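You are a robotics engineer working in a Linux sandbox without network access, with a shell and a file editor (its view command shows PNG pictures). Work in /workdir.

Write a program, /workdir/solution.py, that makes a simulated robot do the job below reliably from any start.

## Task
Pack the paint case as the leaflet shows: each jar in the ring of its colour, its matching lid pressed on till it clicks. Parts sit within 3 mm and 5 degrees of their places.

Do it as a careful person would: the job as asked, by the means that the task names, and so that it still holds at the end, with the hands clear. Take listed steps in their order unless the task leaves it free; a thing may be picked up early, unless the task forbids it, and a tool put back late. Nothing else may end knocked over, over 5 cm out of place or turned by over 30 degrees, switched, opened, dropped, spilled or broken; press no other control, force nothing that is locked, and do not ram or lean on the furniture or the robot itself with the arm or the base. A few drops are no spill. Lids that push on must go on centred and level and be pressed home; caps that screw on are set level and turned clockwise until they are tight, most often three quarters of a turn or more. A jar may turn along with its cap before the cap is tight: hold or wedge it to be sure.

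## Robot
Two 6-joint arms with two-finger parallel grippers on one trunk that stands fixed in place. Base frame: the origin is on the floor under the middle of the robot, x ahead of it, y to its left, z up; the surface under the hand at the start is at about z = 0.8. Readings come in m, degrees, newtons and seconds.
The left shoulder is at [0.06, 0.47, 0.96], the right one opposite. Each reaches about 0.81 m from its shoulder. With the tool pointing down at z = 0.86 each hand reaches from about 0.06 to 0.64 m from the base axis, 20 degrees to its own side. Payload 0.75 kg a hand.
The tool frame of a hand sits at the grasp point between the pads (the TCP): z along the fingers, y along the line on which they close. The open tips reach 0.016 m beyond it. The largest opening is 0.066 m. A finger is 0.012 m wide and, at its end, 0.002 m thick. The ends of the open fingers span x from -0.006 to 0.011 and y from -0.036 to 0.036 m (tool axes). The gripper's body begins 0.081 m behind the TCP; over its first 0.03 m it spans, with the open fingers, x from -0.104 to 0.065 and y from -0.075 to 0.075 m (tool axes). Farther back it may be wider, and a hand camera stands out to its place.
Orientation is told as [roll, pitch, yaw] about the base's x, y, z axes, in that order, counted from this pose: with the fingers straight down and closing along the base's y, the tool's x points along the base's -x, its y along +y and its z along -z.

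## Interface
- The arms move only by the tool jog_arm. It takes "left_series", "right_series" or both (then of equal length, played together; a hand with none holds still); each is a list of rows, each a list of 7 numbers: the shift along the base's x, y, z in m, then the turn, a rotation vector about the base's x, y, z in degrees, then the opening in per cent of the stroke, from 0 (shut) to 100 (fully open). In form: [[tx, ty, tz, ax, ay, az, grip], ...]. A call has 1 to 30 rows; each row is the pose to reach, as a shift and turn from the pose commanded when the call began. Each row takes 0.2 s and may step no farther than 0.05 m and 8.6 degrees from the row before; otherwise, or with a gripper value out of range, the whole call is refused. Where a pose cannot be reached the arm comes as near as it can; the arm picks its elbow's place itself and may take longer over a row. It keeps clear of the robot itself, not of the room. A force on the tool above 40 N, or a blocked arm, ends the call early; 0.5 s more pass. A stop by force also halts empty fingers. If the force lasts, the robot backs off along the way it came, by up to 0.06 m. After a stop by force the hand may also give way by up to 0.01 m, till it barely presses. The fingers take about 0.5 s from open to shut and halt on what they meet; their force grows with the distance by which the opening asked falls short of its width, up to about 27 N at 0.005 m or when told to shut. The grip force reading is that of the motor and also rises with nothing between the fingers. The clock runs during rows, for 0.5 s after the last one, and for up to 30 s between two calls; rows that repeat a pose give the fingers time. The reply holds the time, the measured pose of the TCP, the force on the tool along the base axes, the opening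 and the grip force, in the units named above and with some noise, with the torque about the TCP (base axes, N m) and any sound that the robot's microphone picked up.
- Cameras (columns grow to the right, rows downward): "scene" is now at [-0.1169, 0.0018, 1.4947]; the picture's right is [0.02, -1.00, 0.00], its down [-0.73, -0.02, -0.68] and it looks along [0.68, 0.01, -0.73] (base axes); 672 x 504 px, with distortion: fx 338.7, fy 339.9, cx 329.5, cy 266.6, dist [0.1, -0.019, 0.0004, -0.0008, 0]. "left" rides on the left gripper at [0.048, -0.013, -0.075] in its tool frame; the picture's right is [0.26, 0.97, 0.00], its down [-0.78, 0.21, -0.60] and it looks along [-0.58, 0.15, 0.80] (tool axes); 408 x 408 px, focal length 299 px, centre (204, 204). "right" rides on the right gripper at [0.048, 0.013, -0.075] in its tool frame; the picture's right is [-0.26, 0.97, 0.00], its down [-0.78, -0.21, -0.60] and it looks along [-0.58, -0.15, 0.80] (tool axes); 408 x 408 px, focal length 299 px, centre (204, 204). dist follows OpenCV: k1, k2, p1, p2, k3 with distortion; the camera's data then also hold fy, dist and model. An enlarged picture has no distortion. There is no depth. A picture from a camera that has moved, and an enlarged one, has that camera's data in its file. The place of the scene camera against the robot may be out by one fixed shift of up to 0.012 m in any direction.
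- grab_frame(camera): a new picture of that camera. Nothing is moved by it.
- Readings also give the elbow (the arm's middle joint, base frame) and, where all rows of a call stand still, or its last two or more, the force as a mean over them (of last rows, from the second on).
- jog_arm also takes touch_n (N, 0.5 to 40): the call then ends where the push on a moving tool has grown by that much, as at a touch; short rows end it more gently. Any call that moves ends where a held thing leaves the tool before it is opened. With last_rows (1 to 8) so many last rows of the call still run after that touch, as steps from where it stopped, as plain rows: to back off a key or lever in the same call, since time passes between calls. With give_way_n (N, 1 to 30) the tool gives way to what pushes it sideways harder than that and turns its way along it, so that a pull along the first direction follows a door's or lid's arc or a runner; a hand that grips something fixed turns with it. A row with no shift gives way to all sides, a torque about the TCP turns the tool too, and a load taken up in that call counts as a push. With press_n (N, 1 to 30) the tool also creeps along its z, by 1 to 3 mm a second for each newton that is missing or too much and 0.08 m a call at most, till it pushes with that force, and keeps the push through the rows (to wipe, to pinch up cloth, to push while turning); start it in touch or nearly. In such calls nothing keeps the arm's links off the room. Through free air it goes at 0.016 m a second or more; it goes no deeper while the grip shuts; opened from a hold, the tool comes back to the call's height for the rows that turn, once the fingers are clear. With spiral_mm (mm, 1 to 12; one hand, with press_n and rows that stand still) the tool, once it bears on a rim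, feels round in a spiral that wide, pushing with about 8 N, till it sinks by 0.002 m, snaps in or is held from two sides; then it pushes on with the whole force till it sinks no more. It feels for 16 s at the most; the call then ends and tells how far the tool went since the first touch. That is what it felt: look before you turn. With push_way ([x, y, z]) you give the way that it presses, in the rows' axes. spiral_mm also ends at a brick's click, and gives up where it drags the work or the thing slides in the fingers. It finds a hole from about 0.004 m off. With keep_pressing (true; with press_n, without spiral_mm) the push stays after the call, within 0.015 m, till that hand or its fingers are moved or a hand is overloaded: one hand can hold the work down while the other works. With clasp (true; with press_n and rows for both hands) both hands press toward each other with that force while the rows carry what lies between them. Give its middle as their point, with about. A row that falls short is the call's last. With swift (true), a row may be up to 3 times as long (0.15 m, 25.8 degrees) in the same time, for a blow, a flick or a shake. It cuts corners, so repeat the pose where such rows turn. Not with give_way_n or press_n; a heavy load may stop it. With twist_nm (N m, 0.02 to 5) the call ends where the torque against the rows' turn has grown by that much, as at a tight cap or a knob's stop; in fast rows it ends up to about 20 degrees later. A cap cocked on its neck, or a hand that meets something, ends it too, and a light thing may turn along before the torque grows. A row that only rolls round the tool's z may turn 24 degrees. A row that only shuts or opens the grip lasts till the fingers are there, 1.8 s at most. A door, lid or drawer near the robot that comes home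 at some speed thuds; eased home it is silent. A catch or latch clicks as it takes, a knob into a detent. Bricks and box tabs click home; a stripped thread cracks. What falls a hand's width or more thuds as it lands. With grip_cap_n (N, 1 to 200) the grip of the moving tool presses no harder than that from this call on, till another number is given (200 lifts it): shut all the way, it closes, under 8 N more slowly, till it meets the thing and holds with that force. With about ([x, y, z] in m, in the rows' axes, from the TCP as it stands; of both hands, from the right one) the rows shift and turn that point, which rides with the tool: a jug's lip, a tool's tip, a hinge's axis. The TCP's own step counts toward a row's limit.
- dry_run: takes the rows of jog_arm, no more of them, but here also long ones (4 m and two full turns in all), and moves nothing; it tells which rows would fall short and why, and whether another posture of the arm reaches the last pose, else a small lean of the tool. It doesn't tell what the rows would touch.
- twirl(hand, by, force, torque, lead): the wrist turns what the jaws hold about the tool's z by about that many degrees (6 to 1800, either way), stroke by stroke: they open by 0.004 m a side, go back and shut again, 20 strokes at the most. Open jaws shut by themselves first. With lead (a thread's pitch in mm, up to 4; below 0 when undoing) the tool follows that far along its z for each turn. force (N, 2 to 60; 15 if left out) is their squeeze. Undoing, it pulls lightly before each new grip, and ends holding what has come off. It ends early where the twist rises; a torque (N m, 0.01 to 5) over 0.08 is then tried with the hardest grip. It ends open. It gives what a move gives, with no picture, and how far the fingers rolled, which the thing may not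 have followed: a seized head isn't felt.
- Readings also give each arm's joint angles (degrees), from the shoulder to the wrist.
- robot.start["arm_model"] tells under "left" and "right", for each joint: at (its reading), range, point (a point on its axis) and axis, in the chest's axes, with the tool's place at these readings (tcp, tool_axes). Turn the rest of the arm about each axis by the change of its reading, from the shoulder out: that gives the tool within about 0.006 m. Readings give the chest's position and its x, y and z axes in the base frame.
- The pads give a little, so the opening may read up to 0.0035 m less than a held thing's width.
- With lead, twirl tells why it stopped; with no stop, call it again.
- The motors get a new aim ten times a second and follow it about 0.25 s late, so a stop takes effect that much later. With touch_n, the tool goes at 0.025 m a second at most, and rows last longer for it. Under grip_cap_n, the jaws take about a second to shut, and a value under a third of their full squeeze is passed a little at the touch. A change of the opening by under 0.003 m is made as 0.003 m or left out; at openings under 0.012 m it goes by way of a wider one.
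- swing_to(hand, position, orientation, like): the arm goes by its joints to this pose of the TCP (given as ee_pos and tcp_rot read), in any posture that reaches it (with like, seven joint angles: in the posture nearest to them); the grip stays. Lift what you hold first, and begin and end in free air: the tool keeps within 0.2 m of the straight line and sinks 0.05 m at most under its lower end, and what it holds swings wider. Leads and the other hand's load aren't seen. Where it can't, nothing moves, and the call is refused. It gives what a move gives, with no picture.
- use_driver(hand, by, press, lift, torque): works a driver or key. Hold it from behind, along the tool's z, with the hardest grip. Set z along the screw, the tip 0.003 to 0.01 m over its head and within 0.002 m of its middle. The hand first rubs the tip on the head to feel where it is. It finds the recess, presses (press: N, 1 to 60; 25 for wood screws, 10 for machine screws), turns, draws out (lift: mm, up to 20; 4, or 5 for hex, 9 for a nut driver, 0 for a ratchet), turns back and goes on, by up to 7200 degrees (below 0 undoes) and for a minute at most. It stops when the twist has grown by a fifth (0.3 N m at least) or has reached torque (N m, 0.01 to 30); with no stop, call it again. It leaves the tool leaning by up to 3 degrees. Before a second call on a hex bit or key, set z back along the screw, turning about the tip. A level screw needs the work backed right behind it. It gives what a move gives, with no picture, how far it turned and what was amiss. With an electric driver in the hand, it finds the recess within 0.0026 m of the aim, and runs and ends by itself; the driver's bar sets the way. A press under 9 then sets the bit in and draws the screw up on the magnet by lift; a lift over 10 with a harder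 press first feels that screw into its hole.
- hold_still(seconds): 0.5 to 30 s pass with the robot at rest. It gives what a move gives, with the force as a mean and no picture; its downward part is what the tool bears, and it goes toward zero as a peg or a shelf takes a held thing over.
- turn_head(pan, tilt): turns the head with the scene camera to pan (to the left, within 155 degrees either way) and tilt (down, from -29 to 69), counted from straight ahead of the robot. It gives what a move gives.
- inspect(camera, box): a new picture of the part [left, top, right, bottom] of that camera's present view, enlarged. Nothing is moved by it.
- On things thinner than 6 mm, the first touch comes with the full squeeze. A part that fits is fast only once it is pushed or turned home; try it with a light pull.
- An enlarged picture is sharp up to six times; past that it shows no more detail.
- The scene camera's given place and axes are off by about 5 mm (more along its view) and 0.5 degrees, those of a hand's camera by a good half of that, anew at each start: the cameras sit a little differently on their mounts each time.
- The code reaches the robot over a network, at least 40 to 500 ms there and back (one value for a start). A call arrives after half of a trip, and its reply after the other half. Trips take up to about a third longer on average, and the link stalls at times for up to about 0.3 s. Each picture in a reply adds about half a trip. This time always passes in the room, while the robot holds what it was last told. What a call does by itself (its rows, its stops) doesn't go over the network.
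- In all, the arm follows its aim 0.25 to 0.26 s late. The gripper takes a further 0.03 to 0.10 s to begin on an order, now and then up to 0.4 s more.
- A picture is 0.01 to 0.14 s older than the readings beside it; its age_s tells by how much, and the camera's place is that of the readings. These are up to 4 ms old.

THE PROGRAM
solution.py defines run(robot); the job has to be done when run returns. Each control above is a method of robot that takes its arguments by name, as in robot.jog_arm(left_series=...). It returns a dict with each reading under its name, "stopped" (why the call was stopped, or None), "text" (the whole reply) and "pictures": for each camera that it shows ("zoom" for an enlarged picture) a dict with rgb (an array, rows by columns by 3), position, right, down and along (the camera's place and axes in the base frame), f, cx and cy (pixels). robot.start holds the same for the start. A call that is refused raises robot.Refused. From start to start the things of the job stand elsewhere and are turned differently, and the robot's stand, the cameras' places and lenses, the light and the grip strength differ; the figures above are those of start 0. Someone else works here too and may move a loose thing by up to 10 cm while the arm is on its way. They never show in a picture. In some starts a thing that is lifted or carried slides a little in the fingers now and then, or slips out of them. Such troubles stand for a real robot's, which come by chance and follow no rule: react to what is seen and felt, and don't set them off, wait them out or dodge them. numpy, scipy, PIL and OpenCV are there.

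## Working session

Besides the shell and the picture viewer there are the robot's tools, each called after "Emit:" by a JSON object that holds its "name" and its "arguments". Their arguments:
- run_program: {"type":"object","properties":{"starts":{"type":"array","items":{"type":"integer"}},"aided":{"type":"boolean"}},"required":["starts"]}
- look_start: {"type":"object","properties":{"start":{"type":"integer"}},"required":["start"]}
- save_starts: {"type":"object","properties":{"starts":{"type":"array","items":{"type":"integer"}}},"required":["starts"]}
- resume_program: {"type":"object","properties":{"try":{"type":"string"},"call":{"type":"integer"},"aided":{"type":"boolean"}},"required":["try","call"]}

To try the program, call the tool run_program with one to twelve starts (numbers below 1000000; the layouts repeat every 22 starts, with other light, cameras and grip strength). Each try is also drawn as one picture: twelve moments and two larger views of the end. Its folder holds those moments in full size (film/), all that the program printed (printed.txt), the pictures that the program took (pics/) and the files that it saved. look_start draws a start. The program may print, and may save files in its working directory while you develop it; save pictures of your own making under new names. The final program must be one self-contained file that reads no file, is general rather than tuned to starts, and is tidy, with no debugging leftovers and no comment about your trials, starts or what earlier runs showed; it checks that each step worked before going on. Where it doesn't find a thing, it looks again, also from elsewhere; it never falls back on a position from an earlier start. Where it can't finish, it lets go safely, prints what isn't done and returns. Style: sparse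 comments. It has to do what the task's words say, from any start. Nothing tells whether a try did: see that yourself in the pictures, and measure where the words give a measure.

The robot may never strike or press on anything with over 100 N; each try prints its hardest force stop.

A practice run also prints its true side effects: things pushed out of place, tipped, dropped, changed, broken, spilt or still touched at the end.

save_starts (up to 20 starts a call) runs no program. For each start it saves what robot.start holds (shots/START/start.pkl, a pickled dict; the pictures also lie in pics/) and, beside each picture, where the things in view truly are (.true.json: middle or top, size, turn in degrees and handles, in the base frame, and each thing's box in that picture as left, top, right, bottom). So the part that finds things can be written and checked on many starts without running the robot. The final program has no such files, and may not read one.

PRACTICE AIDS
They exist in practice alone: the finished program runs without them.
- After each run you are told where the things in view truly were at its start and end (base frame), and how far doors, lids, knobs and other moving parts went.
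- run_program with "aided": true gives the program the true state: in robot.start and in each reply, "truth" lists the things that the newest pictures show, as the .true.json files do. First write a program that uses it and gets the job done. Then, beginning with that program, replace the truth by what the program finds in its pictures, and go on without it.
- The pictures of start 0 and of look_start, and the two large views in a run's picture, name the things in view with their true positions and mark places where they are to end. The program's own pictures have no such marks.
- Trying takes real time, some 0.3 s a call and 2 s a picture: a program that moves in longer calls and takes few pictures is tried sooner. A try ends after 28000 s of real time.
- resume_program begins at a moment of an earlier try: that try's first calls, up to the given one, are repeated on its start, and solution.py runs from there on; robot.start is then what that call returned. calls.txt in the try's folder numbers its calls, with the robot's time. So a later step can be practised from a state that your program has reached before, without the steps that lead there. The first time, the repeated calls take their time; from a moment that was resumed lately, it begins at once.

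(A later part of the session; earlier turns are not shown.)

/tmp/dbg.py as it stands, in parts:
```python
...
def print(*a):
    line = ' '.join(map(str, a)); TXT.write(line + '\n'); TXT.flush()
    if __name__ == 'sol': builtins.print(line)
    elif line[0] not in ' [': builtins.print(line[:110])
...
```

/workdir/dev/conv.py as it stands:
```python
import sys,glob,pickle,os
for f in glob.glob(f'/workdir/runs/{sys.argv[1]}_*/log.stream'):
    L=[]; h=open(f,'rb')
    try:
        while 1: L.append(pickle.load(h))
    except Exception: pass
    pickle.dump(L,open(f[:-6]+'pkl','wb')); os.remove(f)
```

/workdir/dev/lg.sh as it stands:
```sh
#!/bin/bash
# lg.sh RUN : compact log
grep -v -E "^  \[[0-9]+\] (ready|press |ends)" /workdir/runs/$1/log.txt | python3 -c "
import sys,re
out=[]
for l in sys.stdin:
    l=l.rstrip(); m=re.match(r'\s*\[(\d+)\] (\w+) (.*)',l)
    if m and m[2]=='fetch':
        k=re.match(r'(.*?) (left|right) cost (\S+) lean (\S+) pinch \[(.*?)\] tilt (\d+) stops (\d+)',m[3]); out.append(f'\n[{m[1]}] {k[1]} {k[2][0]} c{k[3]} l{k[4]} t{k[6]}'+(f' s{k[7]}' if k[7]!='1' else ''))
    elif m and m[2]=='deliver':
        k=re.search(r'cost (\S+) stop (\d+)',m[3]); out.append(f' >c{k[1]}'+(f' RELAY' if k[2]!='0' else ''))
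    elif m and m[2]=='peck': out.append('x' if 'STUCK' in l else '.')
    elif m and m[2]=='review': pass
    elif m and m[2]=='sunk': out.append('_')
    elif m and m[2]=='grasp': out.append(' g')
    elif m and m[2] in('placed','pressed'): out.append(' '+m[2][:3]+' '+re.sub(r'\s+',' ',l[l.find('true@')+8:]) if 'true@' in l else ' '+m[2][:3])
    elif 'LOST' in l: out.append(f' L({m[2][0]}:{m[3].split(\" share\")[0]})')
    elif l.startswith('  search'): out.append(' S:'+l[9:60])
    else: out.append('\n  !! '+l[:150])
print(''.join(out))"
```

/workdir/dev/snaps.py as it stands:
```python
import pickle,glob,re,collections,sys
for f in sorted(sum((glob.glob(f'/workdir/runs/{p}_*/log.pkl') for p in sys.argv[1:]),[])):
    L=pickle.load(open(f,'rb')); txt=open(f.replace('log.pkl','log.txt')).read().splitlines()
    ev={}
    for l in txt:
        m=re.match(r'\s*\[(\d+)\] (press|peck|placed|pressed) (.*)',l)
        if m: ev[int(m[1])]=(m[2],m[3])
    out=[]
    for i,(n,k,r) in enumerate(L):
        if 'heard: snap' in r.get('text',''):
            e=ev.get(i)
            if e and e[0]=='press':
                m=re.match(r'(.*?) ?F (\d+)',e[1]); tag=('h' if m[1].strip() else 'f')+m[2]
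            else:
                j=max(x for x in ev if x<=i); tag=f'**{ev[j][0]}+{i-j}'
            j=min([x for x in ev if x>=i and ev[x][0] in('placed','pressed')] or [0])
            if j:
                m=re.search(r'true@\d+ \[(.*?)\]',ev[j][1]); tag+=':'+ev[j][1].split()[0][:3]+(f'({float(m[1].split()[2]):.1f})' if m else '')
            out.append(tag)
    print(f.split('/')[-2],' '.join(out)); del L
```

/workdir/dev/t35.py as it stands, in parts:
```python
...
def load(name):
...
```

Emit:
{"name": "run_program", "arguments": {"starts": [337,1024,550,551,555,560,563,570], "aided": true}}

```text
start 337: the program ran to its end; ended at 956 s after 631 calls; force stops 0; side effects: none; picture: runs/033_start337/film.png
truly, at the start (base frame, m): beech paint case middle [0.409, 0.054, 0.817], turned -82.0 degrees; white pigment jar middle [0.37, 0.434, 0.831], turned -90.0 degrees; yellow pigment jar middle [0.471, 0.354, 0.831], turned 161.0 degrees; red pigment jar middle [0.431, 0.522, 0.831], turned -128.0 degrees; green pigment jar middle [0.513, 0.277, 0.818], turned 94.0 degrees; blue pigment jar middle [0.337, 0.526, 0.831], turned -68.0 degrees; black pigment jar middle [0.466, 0.414, 0.831], turned 8.0 degrees; pale divider middle [0.4, -0.225, 0.828], turned -90.0 degrees; dark divider middle [0.45, -0.225, 0.828], turned -90.0 degrees; teal stone muller middle [0.388, -0.4, 0.841], turned -124.0 degrees; brown binder bottle middle [0.351, -0.176, 0.851], turned -1.0 degrees; white mixing cup middle [0.282, -0.355, 0.836], turned -109.0 degrees; pink brush soap middle [0.288, -0.249, 0.837], turned 142.0 degrees; white jar lid middle [0.267, 0.538, 0.812], turned 76.0 degrees; yellow jar lid middle [0.3, 0.362, 0.814], turned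 -90.0 degrees; red jar lid middle [0.37, 0.29, 0.814], turned -90.0 degrees
truly, at the end (base frame, m): beech paint case middle [0.409, 0.054, 0.817], turned -82.0 degrees; white pigment jar middle [0.423, 0.178, 0.832], turned -122.0 degrees; yellow pigment jar middle [0.431, 0.12, 0.832], turned 147.0 degrees; red pigment jar middle [0.439, 0.063, 0.832], turned 170.0 degrees; green pigment jar middle [0.36, 0.169, 0.832], turned 52.0 degrees; blue pigment jar middle [0.368, 0.112, 0.832], turned -133.0 degrees; black pigment jar middle [0.376, 0.054, 0.832], turned -34.0 degrees; pale divider middle [0.422, -0.039, 0.829], turned -82.0 degrees; dark divider middle [0.422, -0.038, 0.829], turned -172.0 degrees; teal stone muller middle [0.452, -0.003, 0.845], turned -24.0 degrees; brown binder bottle middle [0.461, -0.064, 0.852], turned -4.0 degrees; white mixing cup middle [0.382, -0.012, 0.837], turned -61.0 degrees; pink brush soap middle [0.39, -0.074, 0.838], turned -172.0 degrees; white jar lid middle [0.423, 0.178, 0.852], turned 71.0 degrees; yellow jar lid middle [0.431, 0.12, 0.852], turned 149.0 degrees; red jar lid middle [0.439, 0.063, 0.852], turned -132.0 degrees
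the yellow lid is not where it was
The case is packed.
END calls 631 t=1147 clock=956 267752

start 1024: the program ran to its end; ended at 1081 s after 624 calls; force stops 0; side effects: none; picture: runs/033_start1024/film.png
truly, at the start (base frame, m): beech paint case middle [0.396, -0.039, 0.817], turned -78.0 degrees; white pigment jar middle [0.375, 0.339, 0.831], turned -91.0 degrees; yellow pigment jar middle [0.444, 0.266, 0.831], turned -91.0 degrees; red pigment jar middle [0.455, 0.441, 0.831], turned 172.0 degrees; green pigment jar middle [0.46, 0.178, 0.831], turned 133.0 degrees; blue pigment jar middle [0.362, 0.431, 0.831], turned 67.0 degrees; black pigment jar middle [0.445, 0.338, 0.831], turned -91.0 degrees; pale divider middle [0.414, -0.326, 0.828], turned -88.0 degrees; dark divider middle [0.464, -0.324, 0.828], turned -88.0 degrees; teal stone muller middle [0.393, -0.48, 0.844], turned -33.0 degrees; brown binder bottle middle [0.333, -0.278, 0.851], turned -88.0 degrees; white mixing cup middle [0.316, -0.481, 0.836], turned 114.0 degrees; pink brush soap middle [0.312, -0.388, 0.837], turned 177.0 degrees; white jar lid middle [0.307, 0.413, 0.814], turned -91.0 degrees; yellow jar lid middle [0.265, 0.286, 0.812], turned -13.0 degrees; red jar lid middle [0.353, 0.213, 0.814], turned 16.0 degrees
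truly, at the end (base frame, m): beech paint case middle [0.395, -0.04, 0.817], turned -78.0 degrees; white pigment jar middle [0.401, 0.085, 0.832], turned -167.0 degrees; yellow pigment jar middle [0.414, 0.028, 0.832], turned -119.0 degrees; red pigment jar middle [0.425, -0.029, 0.832], turned 165.0 degrees; green pigment jar middle [0.339, 0.072, 0.832], turned 125.0 degrees; blue pigment jar middle [0.351, 0.015, 0.832], turned 20.0 degrees; black pigment jar middle [0.363, -0.043, 0.832], turned -100.0 degrees; pale divider middle [0.414, -0.131, 0.829], turned -78.0 degrees; dark divider middle [0.414, -0.131, 0.829], turned -168.0 degrees; teal stone muller middle [0.441, -0.093, 0.845], turned -31.0 degrees; brown binder bottle middle [0.454, -0.154, 0.852], turned -77.0 degrees; white mixing cup middle [0.373, -0.108, 0.837], turned -174.0 degrees; pink brush soap middle [0.386, -0.168, 0.838], turned -78.0 degrees; white jar lid middle [0.401, 0.085, 0.852], turned -139.0 degrees; yellow jar lid middle [0.414, 0.028, 0.852], turned 108.0 degrees; red jar lid middle [0.425, -0.029, 0.852], turned 79.0 degrees
the yellow lid was not found
The case is packed.
END calls 624 t=1244 clock=1080 271764

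start 550: the program ran to its end; ended at 1490 s after 837 calls; force stops 0; side effects: none; picture: runs/033_start550/film.png
truly, at the start (base frame, m): beech paint case middle [0.47, -0.001, 0.817], turned -96.0 degrees; white pigment jar middle [0.47, 0.384, 0.831], turned -90.0 degrees; yellow pigment jar middle [0.57, 0.323, 0.831], turned -31.0 degrees; red pigment jar middle [0.54, 0.456, 0.831], turned -90.0 degrees; green pigment jar middle [0.603, 0.256, 0.826], turned 166.0 degrees; blue pigment jar middle [0.481, 0.487, 0.831], turned 134.0 degrees; black pigment jar middle [0.526, 0.388, 0.831], turned 139.0 degrees; pale divider middle [0.5, -0.275, 0.828], turned -90.0 degrees; dark divider middle [0.55, -0.275, 0.828], turned -90.0 degrees; teal stone muller middle [0.522, -0.451, 0.841], turned 79.0 degrees; brown binder bottle middle [0.37, -0.243, 0.851], turned -89.0 degrees; white mixing cup middle [0.454, -0.394, 0.836], turned 92.0 degrees; pink brush soap middle [0.459, -0.274, 0.837], turned 171.0 degrees; white jar lid middle [0.395, 0.502, 0.812], turned 68.0 degrees; yellow jar lid middle [0.392, 0.363, 0.814], turned 127.0 degrees; red jar lid middle [0.47, 0.24, 0.814], turned -90.0 degrees
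truly, at the end (base frame, m): beech paint case middle [0.47, -0.001, 0.817], turned -96.0 degrees; white pigment jar middle [0.514, 0.116, 0.832], turned -134.0 degrees; yellow pigment jar middle [0.508, 0.058, 0.832], turned -57.0 degrees; red pigment jar middle [0.501, 0.0, 0.832], turned -175.0 degrees; green pigment jar middle [0.45, 0.122, 0.832], turned 63.0 degrees; blue pigment jar middle [0.444, 0.065, 0.832], turned 90.0 degrees; black pigment jar middle [0.438, 0.007, 0.832], turned 95.0 degrees; pale divider middle [0.46, -0.093, 0.829], turned -96.0 degrees; dark divider middle [0.46, -0.093, 0.829], turned 174.0 degrees; teal stone muller middle [0.499, -0.066, 0.845], turned -76.0 degrees; brown binder bottle middle [0.492, -0.128, 0.852], turned -75.0 degrees; white mixing cup middle [0.428, -0.058, 0.837], turned 136.0 degrees; pink brush soap middle [0.421, -0.12, 0.838], turned -96.0 degrees; white jar lid middle [0.514, 0.116, 0.852], turned -50.0 degrees; yellow jar lid middle [0.508, 0.058, 0.852], turned 51.0 degrees; red jar lid middle [0.501, 0.0, 0.852], turned -148.0 degrees
the fingers did not close well on the pale divider
the pale divider is not where it was
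the fingers did not close well on the pale divider
the pale divider is not where it was
the fingers did not close well on the pale divider
the fingers did not close well on the pale divider
the pale divider is not where it was
the pale divider is not where it was
the fingers did not close well on the pale divider
the pale divider is not where it was
the fingers did not close well on the pale divider
the pale divider is not where it was
the fingers did not close well on the pale divider
the fingers did not close well on the pale divider
the pale divider is not where it was
The case is packed.
END calls 837 t=1606 clock=1490 270096

start 551: the program ran to its end; ended at 1057 s after 721 calls; force stops 0; side effects: none; picture: runs/033_start551/film.png
truly, at the start (base frame, m): beech paint case middle [0.421, 0.057, 0.817], turned -94.0 degrees; white pigment jar middle [0.411, 0.435, 0.831], turned -87.0 degrees; yellow pigment jar middle [0.503, 0.333, 0.831], turned -81.0 degrees; red pigment jar middle [0.506, 0.522, 0.831], turned -4.0 degrees; green pigment jar middle [0.54, 0.268, 0.827], turned 81.0 degrees; blue pigment jar middle [0.407, 0.507, 0.831], turned -87.0 degrees; black pigment jar middle [0.475, 0.418, 0.831], turned 8.0 degrees; pale divider middle [0.45, -0.225, 0.828], turned -90.0 degrees; dark divider middle [0.5, -0.225, 0.828], turned -90.0 degrees; teal stone muller middle [0.509, -0.402, 0.84], turned -107.0 degrees; brown binder bottle middle [0.328, -0.218, 0.851], turned -86.0 degrees; white mixing cup middle [0.351, -0.356, 0.836], turned 56.0 degrees; pink brush soap middle [0.385, -0.243, 0.837], turned 1.0 degrees; white jar lid middle [0.316, 0.504, 0.814], turned 3.0 degrees; yellow jar lid middle [0.345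, 0.359, 0.814], turned -87.0 degrees; red jar lid middle [0.418, 0.291, 0.814], turned -87.0 degrees
truly, at the end (base frame, m): beech paint case middle [0.421, 0.057, 0.817], turned -94.0 degrees; white pigment jar middle [0.461, 0.175, 0.832], turned -132.0 degrees; yellow pigment jar middle [0.457, 0.117, 0.832], turned -117.0 degrees; red pigment jar middle [0.453, 0.059, 0.832], turned -63.0 degrees; green pigment jar middle [0.397, 0.179, 0.832], turned 33.0 degrees; blue pigment jar middle [0.393, 0.121, 0.832], turned -141.0 degrees; black pigment jar middle [0.389, 0.063, 0.832], turned -52.0 degrees; pale divider middle [0.414, -0.036, 0.829], turned -94.0 degrees; dark divider middle [0.414, -0.036, 0.829], turned 176.0 degrees; teal stone muller middle [0.45, -0.009, 0.845], turned 40.0 degrees; brown binder bottle middle [0.446, -0.071, 0.852], turned -81.0 degrees; white mixing cup middle [0.381, -0.003, 0.837], turned 82.0 degrees; pink brush soap middle [0.377, -0.065, 0.838], turned 85.0 degrees; white jar lid middle [0.461, 0.175, 0.852], turned -50.0 degrees; yellow jar lid middle [0.457, 0.117, 0.852], turned -120.0 degrees; red jar lid middle [0.453, 0.059, 0.852], turned -167.0 degrees
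the pale divider is not where it was
the pale divider is not where it was
the pale divider is not where it was
the pale divider is not where it was
the pale divider is not where it was
the pale divider is not where it was
the pale divider is not where it was
the pale divider is not where it was
the black lid is not where it was
The case is packed.
END calls 721 t=1295 clock=1057 310244

start 555: the program ran to its end; ended at 901 s after 626 calls; force stops 0; side effects: none; picture: runs/033_start555/film.png
truly, at the start (base frame, m): beech paint case middle [0.45, 0.058, 0.817], turned -96.0 degrees; white pigment jar middle [0.42, 0.434, 0.831], turned -90.0 degrees; yellow pigment jar middle [0.49, 0.362, 0.831], turned -90.0 degrees; red pigment jar middle [0.539, 0.546, 0.827], turned 118.0 degrees; green pigment jar middle [0.49, 0.29, 0.831], turned -90.0 degrees; blue pigment jar middle [0.441, 0.493, 0.831], turned 20.0 degrees; black pigment jar middle [0.521, 0.426, 0.831], turned 171.0 degrees; pale divider middle [0.436, -0.231, 0.828], turned -90.0 degrees; dark divider middle [0.486, -0.231, 0.828], turned -90.0 degrees; teal stone muller middle [0.502, -0.385, 0.844], turned 135.0 degrees; brown binder bottle middle [0.341, -0.165, 0.851], turned 175.0 degrees; white mixing cup middle [0.355, -0.386, 0.836], turned 107.0 degrees; pink brush soap middle [0.394, -0.238, 0.837], turned -179.0 degrees; white jar lid middle [0.321, 0.543, 0.811], turned 171.0 degrees; yellow jar lid middle [0.331, 0.369, 0.814], turned -156.0 degrees; red jar lid middle [0.42, 0.29, 0.814], turned -90.0 degrees
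truly, at the end (base frame, m): beech paint case middle [0.45, 0.058, 0.817], turned -96.0 degrees; white pigment jar middle [0.493, 0.174, 0.832], turned -136.0 degrees; yellow pigment jar middle [0.487, 0.116, 0.832], turned -57.0 degrees; red pigment jar middle [0.482, 0.059, 0.832], turned 64.0 degrees; green pigment jar middle [0.43, 0.181, 0.832], turned -123.0 degrees; blue pigment jar middle [0.425, 0.123, 0.832], turned -26.0 degrees; black pigment jar middle [0.418, 0.066, 0.832], turned 104.0 degrees; pale divider middle [0.44, -0.035, 0.829], turned 84.0 degrees; dark divider middle [0.44, -0.035, 0.829], turned 174.0 degrees; teal stone muller middle [0.478, -0.009, 0.845], turned -170.0 degrees; brown binder bottle middle [0.472, -0.069, 0.852], turned 170.0 degrees; white mixing cup middle [0.409, -0.002, 0.837], turned 121.0 degrees; pink brush soap middle [0.402, -0.062, 0.838], turned -96.0 degrees; white jar lid middle [0.493, 0.174, 0.852], turned 6.0 degrees; yellow jar lid middle [0.487, 0.116, 0.852], turned -92.0 degrees; red jar lid middle [0.482, 0.059, 0.852], turned -146.0 degrees
the yellow jar has to be taken in another way
The case is packed.
END calls 626 t=1107 clock=900 271324

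start 560: the program ran to its end; ended at 981 s after 596 calls; force stops 0; side effects: none; picture: runs/033_start560/film.png
truly, at the start (base frame, m): beech paint case middle [0.402, -0.045, 0.817], turned -85.0 degrees; white pigment jar middle [0.383, 0.31, 0.831], turned 138.0 degrees; yellow pigment jar middle [0.459, 0.257, 0.831], turned -86.0 degrees; red pigment jar middle [0.478, 0.42, 0.831], turned -169.0 degrees; green pigment jar middle [0.464, 0.186, 0.831], turned -86.0 degrees; blue pigment jar middle [0.408, 0.395, 0.831], turned 8.0 degrees; black pigment jar middle [0.454, 0.329, 0.831], turned -86.0 degrees; pale divider middle [0.402, -0.329, 0.828], turned -92.0 degrees; dark divider middle [0.452, -0.33, 0.828], turned -92.0 degrees; teal stone muller middle [0.432, -0.468, 0.844], turned 106.0 degrees; brown binder bottle middle [0.331, -0.292, 0.851], turned -14.0 degrees; white mixing cup middle [0.274, -0.465, 0.836], turned 124.0 degrees; pink brush soap middle [0.286, -0.354, 0.837], turned -1.0 degrees; white jar lid middle [0.291, 0.42, 0.814], turned 100.0 degrees; yellow jar lid middle [0.319, 0.248, 0.814], turned -86.0 degrees; red jar lid middle [0.394, 0.181, 0.814], turned -86.0 degrees
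truly, at the end (base frame, m): beech paint case middle [0.402, -0.045, 0.817], turned -85.0 degrees; white pigment jar middle [0.423, 0.078, 0.832], turned 112.0 degrees; yellow pigment jar middle [0.428, 0.02, 0.832], turned -113.0 degrees; red pigment jar middle [0.433, -0.038, 0.832], turned -175.0 degrees; green pigment jar middle [0.36, 0.071, 0.832], turned -102.0 degrees; blue pigment jar middle [0.365, 0.013, 0.832], turned -38.0 degrees; black pigment jar middle [0.37, -0.043, 0.832], turned -100.0 degrees; pale divider middle [0.411, -0.138, 0.829], turned -85.0 degrees; dark divider middle [0.41, -0.138, 0.829], turned -174.0 degrees; teal stone muller middle [0.441, -0.105, 0.845], turned 150.0 degrees; brown binder bottle middle [0.449, -0.165, 0.852], turned -10.0 degrees; white mixing cup middle [0.373, -0.11, 0.837], turned -171.0 degrees; pink brush soap middle [0.379, -0.172, 0.838], turned 95.0 degrees; white jar lid middle [0.423, 0.078, 0.852], turned 56.0 degrees; yellow jar lid middle [0.428, 0.02, 0.852], turned -24.0 degrees; red jar lid middle [0.433, -0.038, 0.852], turned -141.0 degrees
The case is packed.
END calls 596 t=1149 clock=981 269048

start 563: the program ran to its end; ended at 1859 s after 1252 calls; force stops 0; side effects: none; picture: runs/033_start563/film.png
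truly, at the start (base frame, m): beech paint case middle [0.456, -0.048, 0.817], turned -88.0 degrees; white pigment jar middle [0.466, 0.356, 0.831], turned -112.0 degrees; yellow pigment jar middle [0.618, 0.3, 0.818], turned -86.0 degrees; red pigment jar middle [0.537, 0.437, 0.831], turned 33.0 degrees; green pigment jar middle [0.606, 0.198, 0.818], turned -92.0 degrees; blue pigment jar middle [0.462, 0.434, 0.831], turned -2.0 degrees; black pigment jar middle [0.531, 0.351, 0.831], turned -79.0 degrees; pale divider middle [0.5, -0.325, 0.828], turned -90.0 degrees; dark divider middle [0.55, -0.325, 0.828], turned -90.0 degrees; teal stone muller middle [0.533, -0.5, 0.841], turned -141.0 degrees; brown binder bottle middle [0.398, -0.348, 0.851], turned -134.0 degrees; white mixing cup middle [0.351, -0.464, 0.832], turned -126.0 degrees; pink brush soap middle [0.351, -0.279, 0.834], turned 103.0 degrees; white jar lid middle [0.391, 0.449, 0.813], turned 133.0 degrees; yellow jar lid middle [0.39, 0.28, 0.814], turned -173.0 degrees; red jar lid middle [0.47, 0.19, 0.814], turned -90.0 degrees
truly, at the end (base frame, m): beech paint case middle [0.456, -0.047, 0.817], turned -88.0 degrees; white pigment jar middle [0.483, 0.074, 0.832], turned -140.0 degrees; yellow pigment jar middle [0.486, 0.016, 0.832], turned -90.0 degrees; red pigment jar middle [0.488, -0.042, 0.832], turned -57.0 degrees; green pigment jar middle [0.419, 0.072, 0.832], turned -134.0 degrees; blue pigment jar middle [0.422, 0.013, 0.832], turned -60.0 degrees; black pigment jar middle [0.424, -0.044, 0.832], turned -146.0 degrees; pale divider middle [0.459, -0.141, 0.829], turned -88.0 degrees; dark divider middle [0.459, -0.141, 0.829], turned -178.0 degrees; teal stone muller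 middle [0.493, -0.108, 0.845], turned -125.0 degrees; brown binder bottle middle [0.495, -0.171, 0.852], turned -112.0 degrees; white mixing cup middle [0.424, -0.111, 0.837], turned -6.0 degrees; pink brush soap middle [0.426, -0.172, 0.838], turned -179.0 degrees; white jar lid middle [0.483, 0.074, 0.852], turned 8.0 degrees; yellow jar lid middle [0.486, 0.016, 0.852], turned -83.0 degrees; red jar lid middle [0.488, -0.042, 0.852], turned -29.0 degrees
the right arm was stopped: stopped in row 13 (right hand): the held thing left the tool; the commanded pose is
the right arm was stopped: stopped in row 4 (right hand): the held thing left the tool; the commanded pose is 
the right arm was stopped: stopped in row 4 (right hand): the held thing left the tool; the commanded pose is 
the right arm was stopped: stopped in row 4 (right hand): the held thing left the tool; the commanded pose is 
the right arm was stopped: stopped in row 4 (right hand): the held thing left the tool; the commanded pose is 
the muller has not stayed where it was set down
the right arm was stopped: stopped in row 4 (right hand): the held thing left the tool; the commanded pose is 
the right arm was stopped: stopped in row 6 (right hand): the held thing left the tool; the commanded pose is 
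the right arm was stopped: stopped in row 4 (right hand): the held thing left the tool; the commanded pose is 
the right arm was stopped: stopped in row 4 (right hand): the held thing left the tool; the commanded pose is 
the right arm was stopped: stopped in row 4 (right hand): the held thing left the tool; the commanded pose is 
the right arm was stopped: stopped in row 4 (right hand): the held thing left the tool; the commanded pose is 
the right arm was stopped: stopped in row 4 (right hand): the held thing left the tool; the commanded pose is 
the right arm was stopped: stopped in row 5 (right hand): the held thing left the tool; the commanded pose is 
the right arm was stopped: stopped in row 4 (right hand): the held thing left the tool; the commanded pose is 
the right arm was stopped: stopped in row 5 (right hand): the held thing left the tool; the commanded pose is 
the muller has to be taken in another way
the muller has to be taken in another way
The case is packed.
END calls 1252 t=2007 clock=1859 270880

start 570: the program ran to its end; ended at 1614 s after 959 calls; force stops 0; side effects: pc muller on the floor; picture: runs/033_start570/film.png
truly, at the start (base frame, m): beech paint case middle [0.35, -0.101, 0.817], turned -89.0 degrees; white pigment jar middle [0.374, 0.295, 0.831], turned -86.0 degrees; yellow pigment jar middle [0.45, 0.229, 0.831], turned -86.0 degrees; red pigment jar middle [0.461, 0.382, 0.831], turned -174.0 degrees; green pigment jar middle [0.472, 0.128, 0.831], turned 91.0 degrees; blue pigment jar middle [0.384, 0.381, 0.831], turned 18.0 degrees; black pigment jar middle [0.471, 0.289, 0.831], turned 133.0 degrees; pale divider middle [0.419, -0.393, 0.828], turned -91.0 degrees; dark divider middle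 [0.469, -0.395, 0.828], turned -91.0 degrees; teal stone muller middle [0.287, -0.443, 0.844], turned -106.0 degrees; brown binder bottle middle [0.308, -0.311, 0.851], turned 40.0 degrees; white mixing cup middle [0.286, -0.533, 0.836], turned 3.0 degrees; pink brush soap middle [0.371, -0.443, 0.837], turned -172.0 degrees; white jar lid middle [0.299, 0.362, 0.814], turned -86.0 degrees; yellow jar lid middle [0.302, 0.195, 0.814], turned -76.0 degrees; red jar lid middle [0.386, 0.152, 0.814], turned -86.0 degrees
truly, at the end (base frame, m): beech paint case middle [0.35, -0.101, 0.817], turned -89.0 degrees; white pigment jar middle [0.379, 0.021, 0.832], turned -104.0 degrees; yellow pigment jar middle [0.381, -0.038, 0.832], turned -114.0 degrees; red pigment jar middle [0.382, -0.095, 0.832], turned 97.0 degrees; green pigment jar middle [0.316, 0.019, 0.832], turned 54.0 degrees; blue pigment jar middle [0.316, -0.039, 0.832], turned -30.0 degrees; black pigment jar middle [0.318, -0.097, 0.832], turned 114.0 degrees; pale divider middle [0.352, -0.194, 0.829], turned 91.0 degrees; dark divider middle [0.352, -0.194, 0.829], turned -179.0 degrees; brown binder bottle middle [0.388, -0.225, 0.852], turned 52.0 degrees; white mixing cup middle [0.316, -0.163, 0.837], turned 85.0 degrees; pink brush soap middle [0.318, -0.225, 0.838], turned -89.0 degrees; white jar lid middle [0.379, 0.021, 0.852], turned -5.0 degrees; yellow jar lid middle [0.381, -0.038, 0.852], turned -7.0 degrees; red jar lid middle [0.382, -0.095, 0.852], turned -5.0 degrees; green jar lid middle [0.316, 0.019, 0.852], turned -113.0 degrees
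the muller is not where it was
the muller was not found
the muller was not found
the muller was not found
the muller was not found
the muller was not found
the muller was not found
the muller was not found
the muller was not found
the muller was not found
the muller was not found
the muller was not found
Not done: muller
END calls 959 t=1631 clock=1614 262768
```

```bash
cd /workdir && python3 dev/conv.py 033; python3 dev/snaps.py 033; dev/lg.sh 033_start570 | cut -c1-200 | grep -n -i "muller" | head -40
```

```text
033_start1024 f15:red(-0.3) f15:yel(-0.3) f11:blu f19:bla f15:whi(-0.3) f15:gre
033_start337 f15:red(-0.3) f7:whi(-0.3) f11:blu f19:gre f15:yel(-0.3) f7:bla
033_start550 f11:red(-0.3) f27:yel(-0.3) f15:bla f7:whi(-0.3) f15:blu f15:gre
033_start551 f7:red(-0.3) f15:blu f15:whi(-0.3) f15:gre f15:bla f19:yel(-0.3)
033_start555 f15:red(-0.3) f15:yel(-0.3) f11:bla f7:blu f7:whi(-0.3) f15:gre
033_start560 f15:yel(-0.3) f15:red(-0.3) f7:blu f15:whi(-0.3) f19:gre f15:bla
033_start563 f15:yel(-0.3) f7:red(-0.3) f11:whi(-0.3) f11:blu f7:bla f15:gre
033_start570 f7:yel(-0.3) f11:whi(-0.3) f11:bla f7:gre f15:blu f11:red(-0.3)
4:[94] muller r c0.0 l0 t1 L(r:muller)
5:  !! the muller is not where it was S:s muller [(0.18, 57, (343, -594)), (0.18, 54, (345, S:s muller [(0.18, 57, (343, -594)), (0.18, 54, (345, S:r muller [(-0.3, 0, (293, -529)), (-0.3, 0, (292, - S:
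6:  !! the muller was not found S:s muller [(0.18, 55, (344, -593)), (0.18, 54, (347, S:s muller [(0.18, 55, (344, -593)), (0.18, 54, (347, S:r muller [(-0.3, 0, (293, -529)), (-0.3, 0, (293, - S:r mull
7:  !! the muller was not found S:s muller [(0.16, 57, (342, -595)), (0.16, 52, (348, S:s muller [(0.16, 57, (342, -595)), (0.16, 52, (348, S:r muller [(-0.3, 0, (293, -526)), (-0.3, 0, (291, - S:r mull
8:  !! the muller was not found S:s muller [(0.15, 59, (343, -594)), (0.15, 56, (344, S:s muller [(0.15, 59, (343, -594)), (0.15, 56, (344,
23:[615] red lid l c1.7 l24 t5 g >c0.7x. pla  [-0.39 0.55 1.7 ] tilt 0 pre  [-0.39 0.55 -0.3 ] tilt 0 S:r muller [(0.14, 89, (334, -597)), (0.14, 79, (294, S:r muller [(-0.03, 51, (364, -595)), (-0.32, 0
24:  !! the muller was not found S:s muller [(0.1, 54, (360, -597)), (0.1, 51, (362, - S:s muller [(0.1, 54, (360, -597)), (0.1, 51, (362, - S:r muller [(0.14, 88, (297, -657)), (0.14, 86, (299, S:r mull
25:  !! the muller was not found S:s muller [(0.11, 54, (373, -580)), (0.1, 53, (361,  S:s muller [(0.11, 54, (373, -580)), (0.1, 53, (361,  S:r muller [(0.15, 83, (298, -658)), (0.14, 89, (337, S:r mull
26:  !! the muller was not found S:s muller [(0.1, 54, (360, -597)), (0.1, 52, (361, - S:s muller [(0.1, 54, (360, -597)), (0.1, 52, (361, - S:r muller [(0.16, 87, (335, -595)), (0.12, 53, (321, S:r mull
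27:  !! the muller was not found S:s muller [(0.13, 57, (346, -592)), (0.12, 54, (373, S:s muller [(0.13, 57, (346, -592)), (0.12, 54, (373, S:r muller [(0.15, 85, (333, -595)), (0.15, 85, (296, S:r mull
28:  !! the muller was not found S:s muller [(0.1, 53, (361, -597)), (0.1, 51, (362, - S:s muller [(0.1, 53, (361, -597)), (0.1, 51, (362, - S:r muller [(0.16, 86, (294, -661)), (0.14, 91, (337, S:r mull
29:  !! the muller was not found S:s muller [(0.11, 54, (373, -580)), (0.1, 51, (362,  S:s muller [(0.11, 54, (373, -580)), (0.1, 51, (362,  S:r muller [(0.14, 88, (336, -595)), (0.1, 32, (336,  S:r mull
30:  !! the muller was not found S:s muller [(0.12, 54, (373, -580)), (0.1, 53, (361,  S:s muller [(0.12, 54, (373, -580)), (0.1, 53, (361,  S:r muller [(0.15, 82, (298, -654)), (0.14, 85, (335, S:r mull
31:  !! the muller was not found S:s muller [(0.1, 54, (359, -597)), (0.1, 53, (361, - S:s muller [(0.1, 54, (359, -597)), (0.1, 53, (361, -
32:  !! Not done: muller
```

```bash
cd /workdir && dev/lg.sh 033_start550 | cut -c1-200 | head -90
```

```text
 S:r muller [(0.82, 18, (530, -442)), (0.82, 18, (530, S:l green jar [(0.6, 58, (589, 260)), (0.6, 58, (589, S:l white lid [(0.71, 19, (397, 501)), (0.7, 19, (398
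[29] pale divider r c1.4 l16 t5 g
  !! the fingers did not close well on the pale divider
[40] pale divider r c1.6 l24 t0 L(r:pale divider)
  !! the pale divider is not where it was S:s pale divider [(0.47, 1, (611, -262)), (0.47, 1, ( S:r pale divider [(0.5, 3, (610, -263)), (0.49, 4, (6
[57] pale divider r c3.3 l8 t4 g
  !! the fingers did not close well on the pale divider
[67] pale divider r c3.4 l16 t0 L(r:pale divider)
  !! the pale divider is not where it was S:s pale divider [(0.48, 2, (611, -262)), (0.47, 2, ( S:r pale divider [(0.5, 4, (616, -270)), (0.49, 2, (5
[84] pale divider r c3.4 l16 t3 g
  !! the fingers did not close well on the pale divider
[103] pale divider r c4.1 l24 t0 g
  !! the fingers did not close well on the pale divider
[113] pale divider r c3.5 l8 t0 L(r:pale divider)
  !! the pale divider is not where it was S:s pale divider [(0.46, 1, (514, -275)), (0.46, 0, ( S:r pale divider [(0.36, 1, (511, -272)), (0.36, 1, ( S:r pale divider [(0.46, 1, (616, -333)), (0.41, 1
[133] pale divider r c2.9 l8 t1 L(r:pale divider)
  !! the pale divider is not where it was S:s pale divider [(0.46, 1, (515, -276)), (0.46, 0, ( S:r pale divider [(0.36, 1, (509, -273)), (0.36, 1, ( S:r pale divider [(0.46, 1, (618, -325)), (0.46, 0
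[151] pale divider r c2.7 l0 t1 g
  !! the fingers did not close well on the pale divider
[161] pale divider r c3.1 l16 t0 L(r:pale divider)
  !! the pale divider is not where it was S:s pale divider [(0.49, 0, (511, -273)), (0.48, 1, ( S:r pale divider [(0.47, 1, (621, -300)), (0.39, 1, (
[178] pale divider r c2.7 l16 t1 g
  !! the fingers did not close well on the pale divider
[188] pale divider r c3.6 l16 t0 L(r:pale divider)
  !! the pale divider is not where it was S:s pale divider [(0.45, 1, (514, -275)), (0.45, 0, ( S:r pale divider [(0.42, 1, (602, -358)), (0.34, 1, ( S:r pale divider [(0.53, 1, (621, -302)), (0.24, 4
[207] pale divider r c2.8 l8 t1 g
  !! the fingers did not close well on the pale divider
[217] pale divider r c3.6 l16 t0 g
  !! the fingers did not close well on the pale divider
[230] pale divider r c2.9 l8 t0 L(r:dark divider) L(r:pale divider)
  !! the pale divider is not where it was S:s pale divider [(0.46, 1, (515, -276)), (0.46, 0, ( S:r pale divider [(0.43, 1, (511, -270)), (0.43, 1, (
[255] pale divider r c5.1 l8 t1 g >c1.4._ pla  [-0.46 -0.33 -0. ] tilt 0
[282] dark divider r c0.1 l0 t1 g >c0.0..._ pla  [-0.6 -0.47 -0. ] tilt 0
[314] muller r c0.7 l24 t18 g >c0.4._ pla  [-0.38 0.64 -0.55] tilt 0
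[341] bottle r c0.1 l8 t1 g >c0.0._ pla  [ 0.02 0.15 -0.1 ] tilt 0
[366] cup r c0.1 l8 t1 g >c0.0._ pla  [-0.92 -0.81 0.5 ] tilt 0 S:r soap [(0.72, 1, (469, -270)), (0.64, 25, (461, -2
[394] soap r c0.0 l0 t1 g >c0.0.__ pla  [-0.53 -1.29 -0. ] tilt 0
[428] red jar l c1.2 l24 t1 g >c0.8._ pla  [-0.23 -1.27 -0. ] tilt 0
[452] yellow jar l c0.6 l16 t0 g >c0.4._ pla  [-0.65 -0.38 -0. ] tilt 0
[476] black jar l c0.4 l16 t1 g >c0.2._ pla  [-0.61 -0.66 -0. ] tilt 0
[500] white jar l c0.3 l8 t1 g >c0.3._ pla  [ 0.04 -0.37 0. ] tilt 0
[524] blue jar l c0.1 l8 t0 g >c0.0._ pla  [-0.92 -0.76 -0. ] tilt 0
[557] green jar l c7.5 l80 t57 s199 g >c6.1 RELAY_
[577] green jar l c2.9 l40 t89 g >c1.0._ pla  [-0.24 -0.75 -0. ] tilt 0
[603] red lid l c1.8 l24 t1 g >c0.8. pla  [-0.64 -0.09 1.7 ] tilt 0 pre  [-0.64 -0.1 -0.3 ] tilt 0
[639] yellow lid l c1.1 l16 t4 L(l:black lid) g >c0.6. pla  [-1.12 0.04 1.7 ] tilt 0 pre  [-0.13 0.14 -0.3 ] tilt 0
[679] black lid l c0.8 l16 t1 g >c0.2. pla pre
[716] white lid l c1.0 l16 t15 g >c0.1x. pla  [-0.81 -0.64 1.7 ] tilt 0 pre  [-0.91 0.37 -0.3 ] tilt 0
[755] blue lid l c0.4 l8 t5 g >c0.0. pla pre
[792] green lid l c0.2 l0 t1 g >c0.0. pla pre
  !! The case is packed.
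  !! END calls 837 t=1606 clock=1490 270096
```

```bash
cd /workdir && sed -n 1,60p runs/033_start570/log.txt | cut -c1-220; python3 - <<'E'
import pickle
L=pickle.load(open('/workdir/runs/033_start570/log.pkl','rb')); last=None
for i,(n,k,r) in enumerate(L[:125]):
    t=[(x['centre'],x['tilt']) for x in r.get('truth',[]) if 'muller' in x['name']]
    h=[l for l in r.get('text','').splitlines() if 'heard' in l]
    if t!=last or h: print(i,n,r.get('clock'),t,h,r.get('right_ee_pos'),r.get('right_wrist_force'))
    last=t
E
```

```text
  search l yellow lid [(0.85, 6, (307, 196)), (0.85, 6, (307, 196)), (0.85, 5, (306, 196))]
  search l white lid [(0.74, 5, (300, 362)), (0.74, 5, (300, 362)), (0.74, 5, (300, 362))]
[26] fetch pale divider right cost 0.1 lean 0 pinch [-25.   0.  28.] tilt 0 stops 1 t=246 clock=79
  [34] grasp pale divider [-0.81 -0.6  -1.01 -0.07  0.12 -0.2 ] lean 0 z 0.8062
  [37] deliver pale divider cost 0.0 stop 0 w 4.8 
  [45] ready pale divider [-0.03  1.34 28.82  0.14  0.18 -0.11] lean 1
  [46] peck pale divider 26 ok [ 0.71  0.74 23.95  0.03  0.09 -0.31]
  [48] ends pale divider [-2.99  0.31] [-0.06  0.83 24.66 -0.02  1.5  -0.63]
  [53] ready pale divider [ 0.9   0.09 28.14 -0.06 -0.21  0.21] lean 2
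  [54] peck pale divider 26 ok [-0.25  0.32 22.83  0.04 -0.   -0.19]
  [56] ends pale divider [-3.22 -3.22] [-0.22  0.33 22.78  0.08 -0.02 -0.14]
  [60] sunk pale divider [-0.05 -0.02  0.39  0.27  0.08 -0.22] true@60 [ 0.02  0.38 -0.  ] tilt 0
  [63] placed pale divider [ 0.24 -0.08  0.22 -0.15 -0.52 -0.6 ] true@63 [ 0.02  0.38 -0.  ] tilt 0
[63] fetch dark divider right cost 0.1 lean 0 pinch [-33.   0.  28.] tilt 0 stops 1 t=297 clock=132
  [70] grasp dark divider [-1.37  0.19 -1.73 -0.03  0.36  0.09] lean 0 z 0.8072
  [73] deliver dark divider cost 0.0 stop 0 w 4.8 
  [80] ready dark divider [ 0.61  0.34 43.1   0.11 -0.13 -0.04] lean 0
  [81] peck dark divider 40 ok [ 0.28 -0.27 35.76 -0.09 -0.12 -0.04]
  [83] peck dark divider 26 ok [-0.05  0.44 21.51  0.03  0.18  0.05]
  [85] ends dark divider [-4.65 -4.01] [-0.3   0.45 21.67  0.24  0.21 -0.  ]
  [86] peck dark divider 20 ok [-0.02 -0.57 16.03  0.04  0.22 -0.  ]
  [88] ends dark divider [-3.94 -4.02] [-0.03 -0.42 16.02 -0.05  0.16  0.06]
  [91] sunk dark divider [-0.11  0.45 -0.07  0.23  0.07  0.07] true@91 [ 0.03  0.53 -0.  ] tilt 0
  [94] placed dark divider [ 0.01  0.08  0.34 -0.49  0.12  0.04] true@94 [ 0.04  0.53 -0.  ] tilt 0
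[94] fetch muller right cost 0.0 lean 0 pinch [ 0.  0. 59.] tilt 1 stops 1 t=333 clock=168
   [96] right muller share 0.03 paint 0.00 d [0.63 0.58 0.32] [-0.54  0.64 -0.01] mah 1.0 LOST [32.4  36.56 37.6   0.37  0.39  0.4   0.46  0.49  0.55]
the muller is not where it was
  search s muller [(0.18, 57, (343, -594)), (0.18, 54, (345, -592)), (0.18, 53, (347, -594))]
  search s muller [(0.18, 57, (343, -594)), (0.18, 54, (345, -592)), (0.18, 53, (347, -594))]
  search r muller [(-0.3, 0, (293, -529)), (-0.3, 0, (292, -528)), (-0.3, 0, (291, -529))]
  search r muller [(-0.12, 51, (358, -595)), (-0.32, 0, (379, -608)), (-0.34, 90, (353, -591))]
  search r muller [(-0.09, 52, (455, -634)), (-0.09, 20, (466, -651)), (-0.09, 20, (450, -660))]
  search r muller [(0.07, 97, (531, -325)), (0.03, 93, (566, -388)), (-0.17, 24, (364, -616))]
  search r muller [(0.14, 104, (562, -384)), (0.1, 90, (555, -403)), (0.08, 86, (553, -328))]
  search l muller [(-0.07, 96, (255, 19)), (-0.07, 50, (298, 60)), (-0.09, 85, (291, 67))]
  search l muller [(-0.09, 49, (263, 44)), (-0.11, 81, (341, 63)), (-0.13, 90, (270, 67))]
  search l muller []
  search l muller []
  search r muller []
  search r muller []
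the muller was not found
  search s muller [(0.18, 55, (344, -593)), (0.18, 54, (347, -594)), (0.18, 54, (345, -592))]
  search s muller [(0.18, 55, (344, -593)), (0.18, 54, (347, -594)), (0.18, 54, (345, -592))]
  search r muller [(-0.3, 0, (293, -529)), (-0.3, 0, (293, -529)), (-0.3, 0, (291, -530))]
  search r muller [(-0.03, 52, (366, -595)), (-0.14, 59, (371, -605)), (-0.32, 94, (319, -633))]
  search r muller [(-0.04, 90, (353, -558)), (-0.06, 90, (416, -594)), (-0.34, 0, (418, -616))]
  search r muller [(0.08, 96, (531, -326)), (0.06, 89, (567, -393)), (0.03, 1, (345, -574))]
  search r muller [(0.14, 84, (552, -398)), (0.12, 86, (552, -402)), (0.1, 83, (550, -332))]
  search l muller [(-0.1, 86, (296, 60)), (-0.1, 85, (291, 67)), (-0.14, 58, (273, 37))]
  search l muller [(-0.09, 50, (262, 43)), (-0.1, 81, (340, 63)), (-0.14, 91, (270, 66))]
  search l muller []
  search l muller []
  search r muller []
  search r muller []
the muller was not found
  search s muller [(0.16, 57, (342, -595)), (0.16, 52, (348, -593)), (0.14, 50, (350, -593))]
  search s muller [(0.16, 57, (342, -595)), (0.16, 52, (348, -593)), (0.14, 50, (350, -593))]
  search r muller [(-0.3, 0, (293, -526)), (-0.3, 0, (291, -530)), (-0.32, 20, (290, -530))]
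  search r muller [(-0.05, 54, (369, -594)), (-0.12, 51, (363, -595)), (-0.32, 0, (368, -610))]
  search r muller []
0 start 0.0 [([0.287, -0.443, 0.844], 0)] [] [0.3145, -0.2755, 1.106] [-0.1, -0.5, 0.2]
71 jog_arm 141.6 [([0.191, -0.443, 0.72], 157)] [] [0.4672, -0.4246, 0.8451] [-6.6, -1.5, 2.9]
72 jog_arm 144.2 [([-0.092, -0.496, 0.018], 99)] ['heard: thud, thud'] [0.4698, -0.4244, 0.8904] [1.0, -0.7, -8.0]
```

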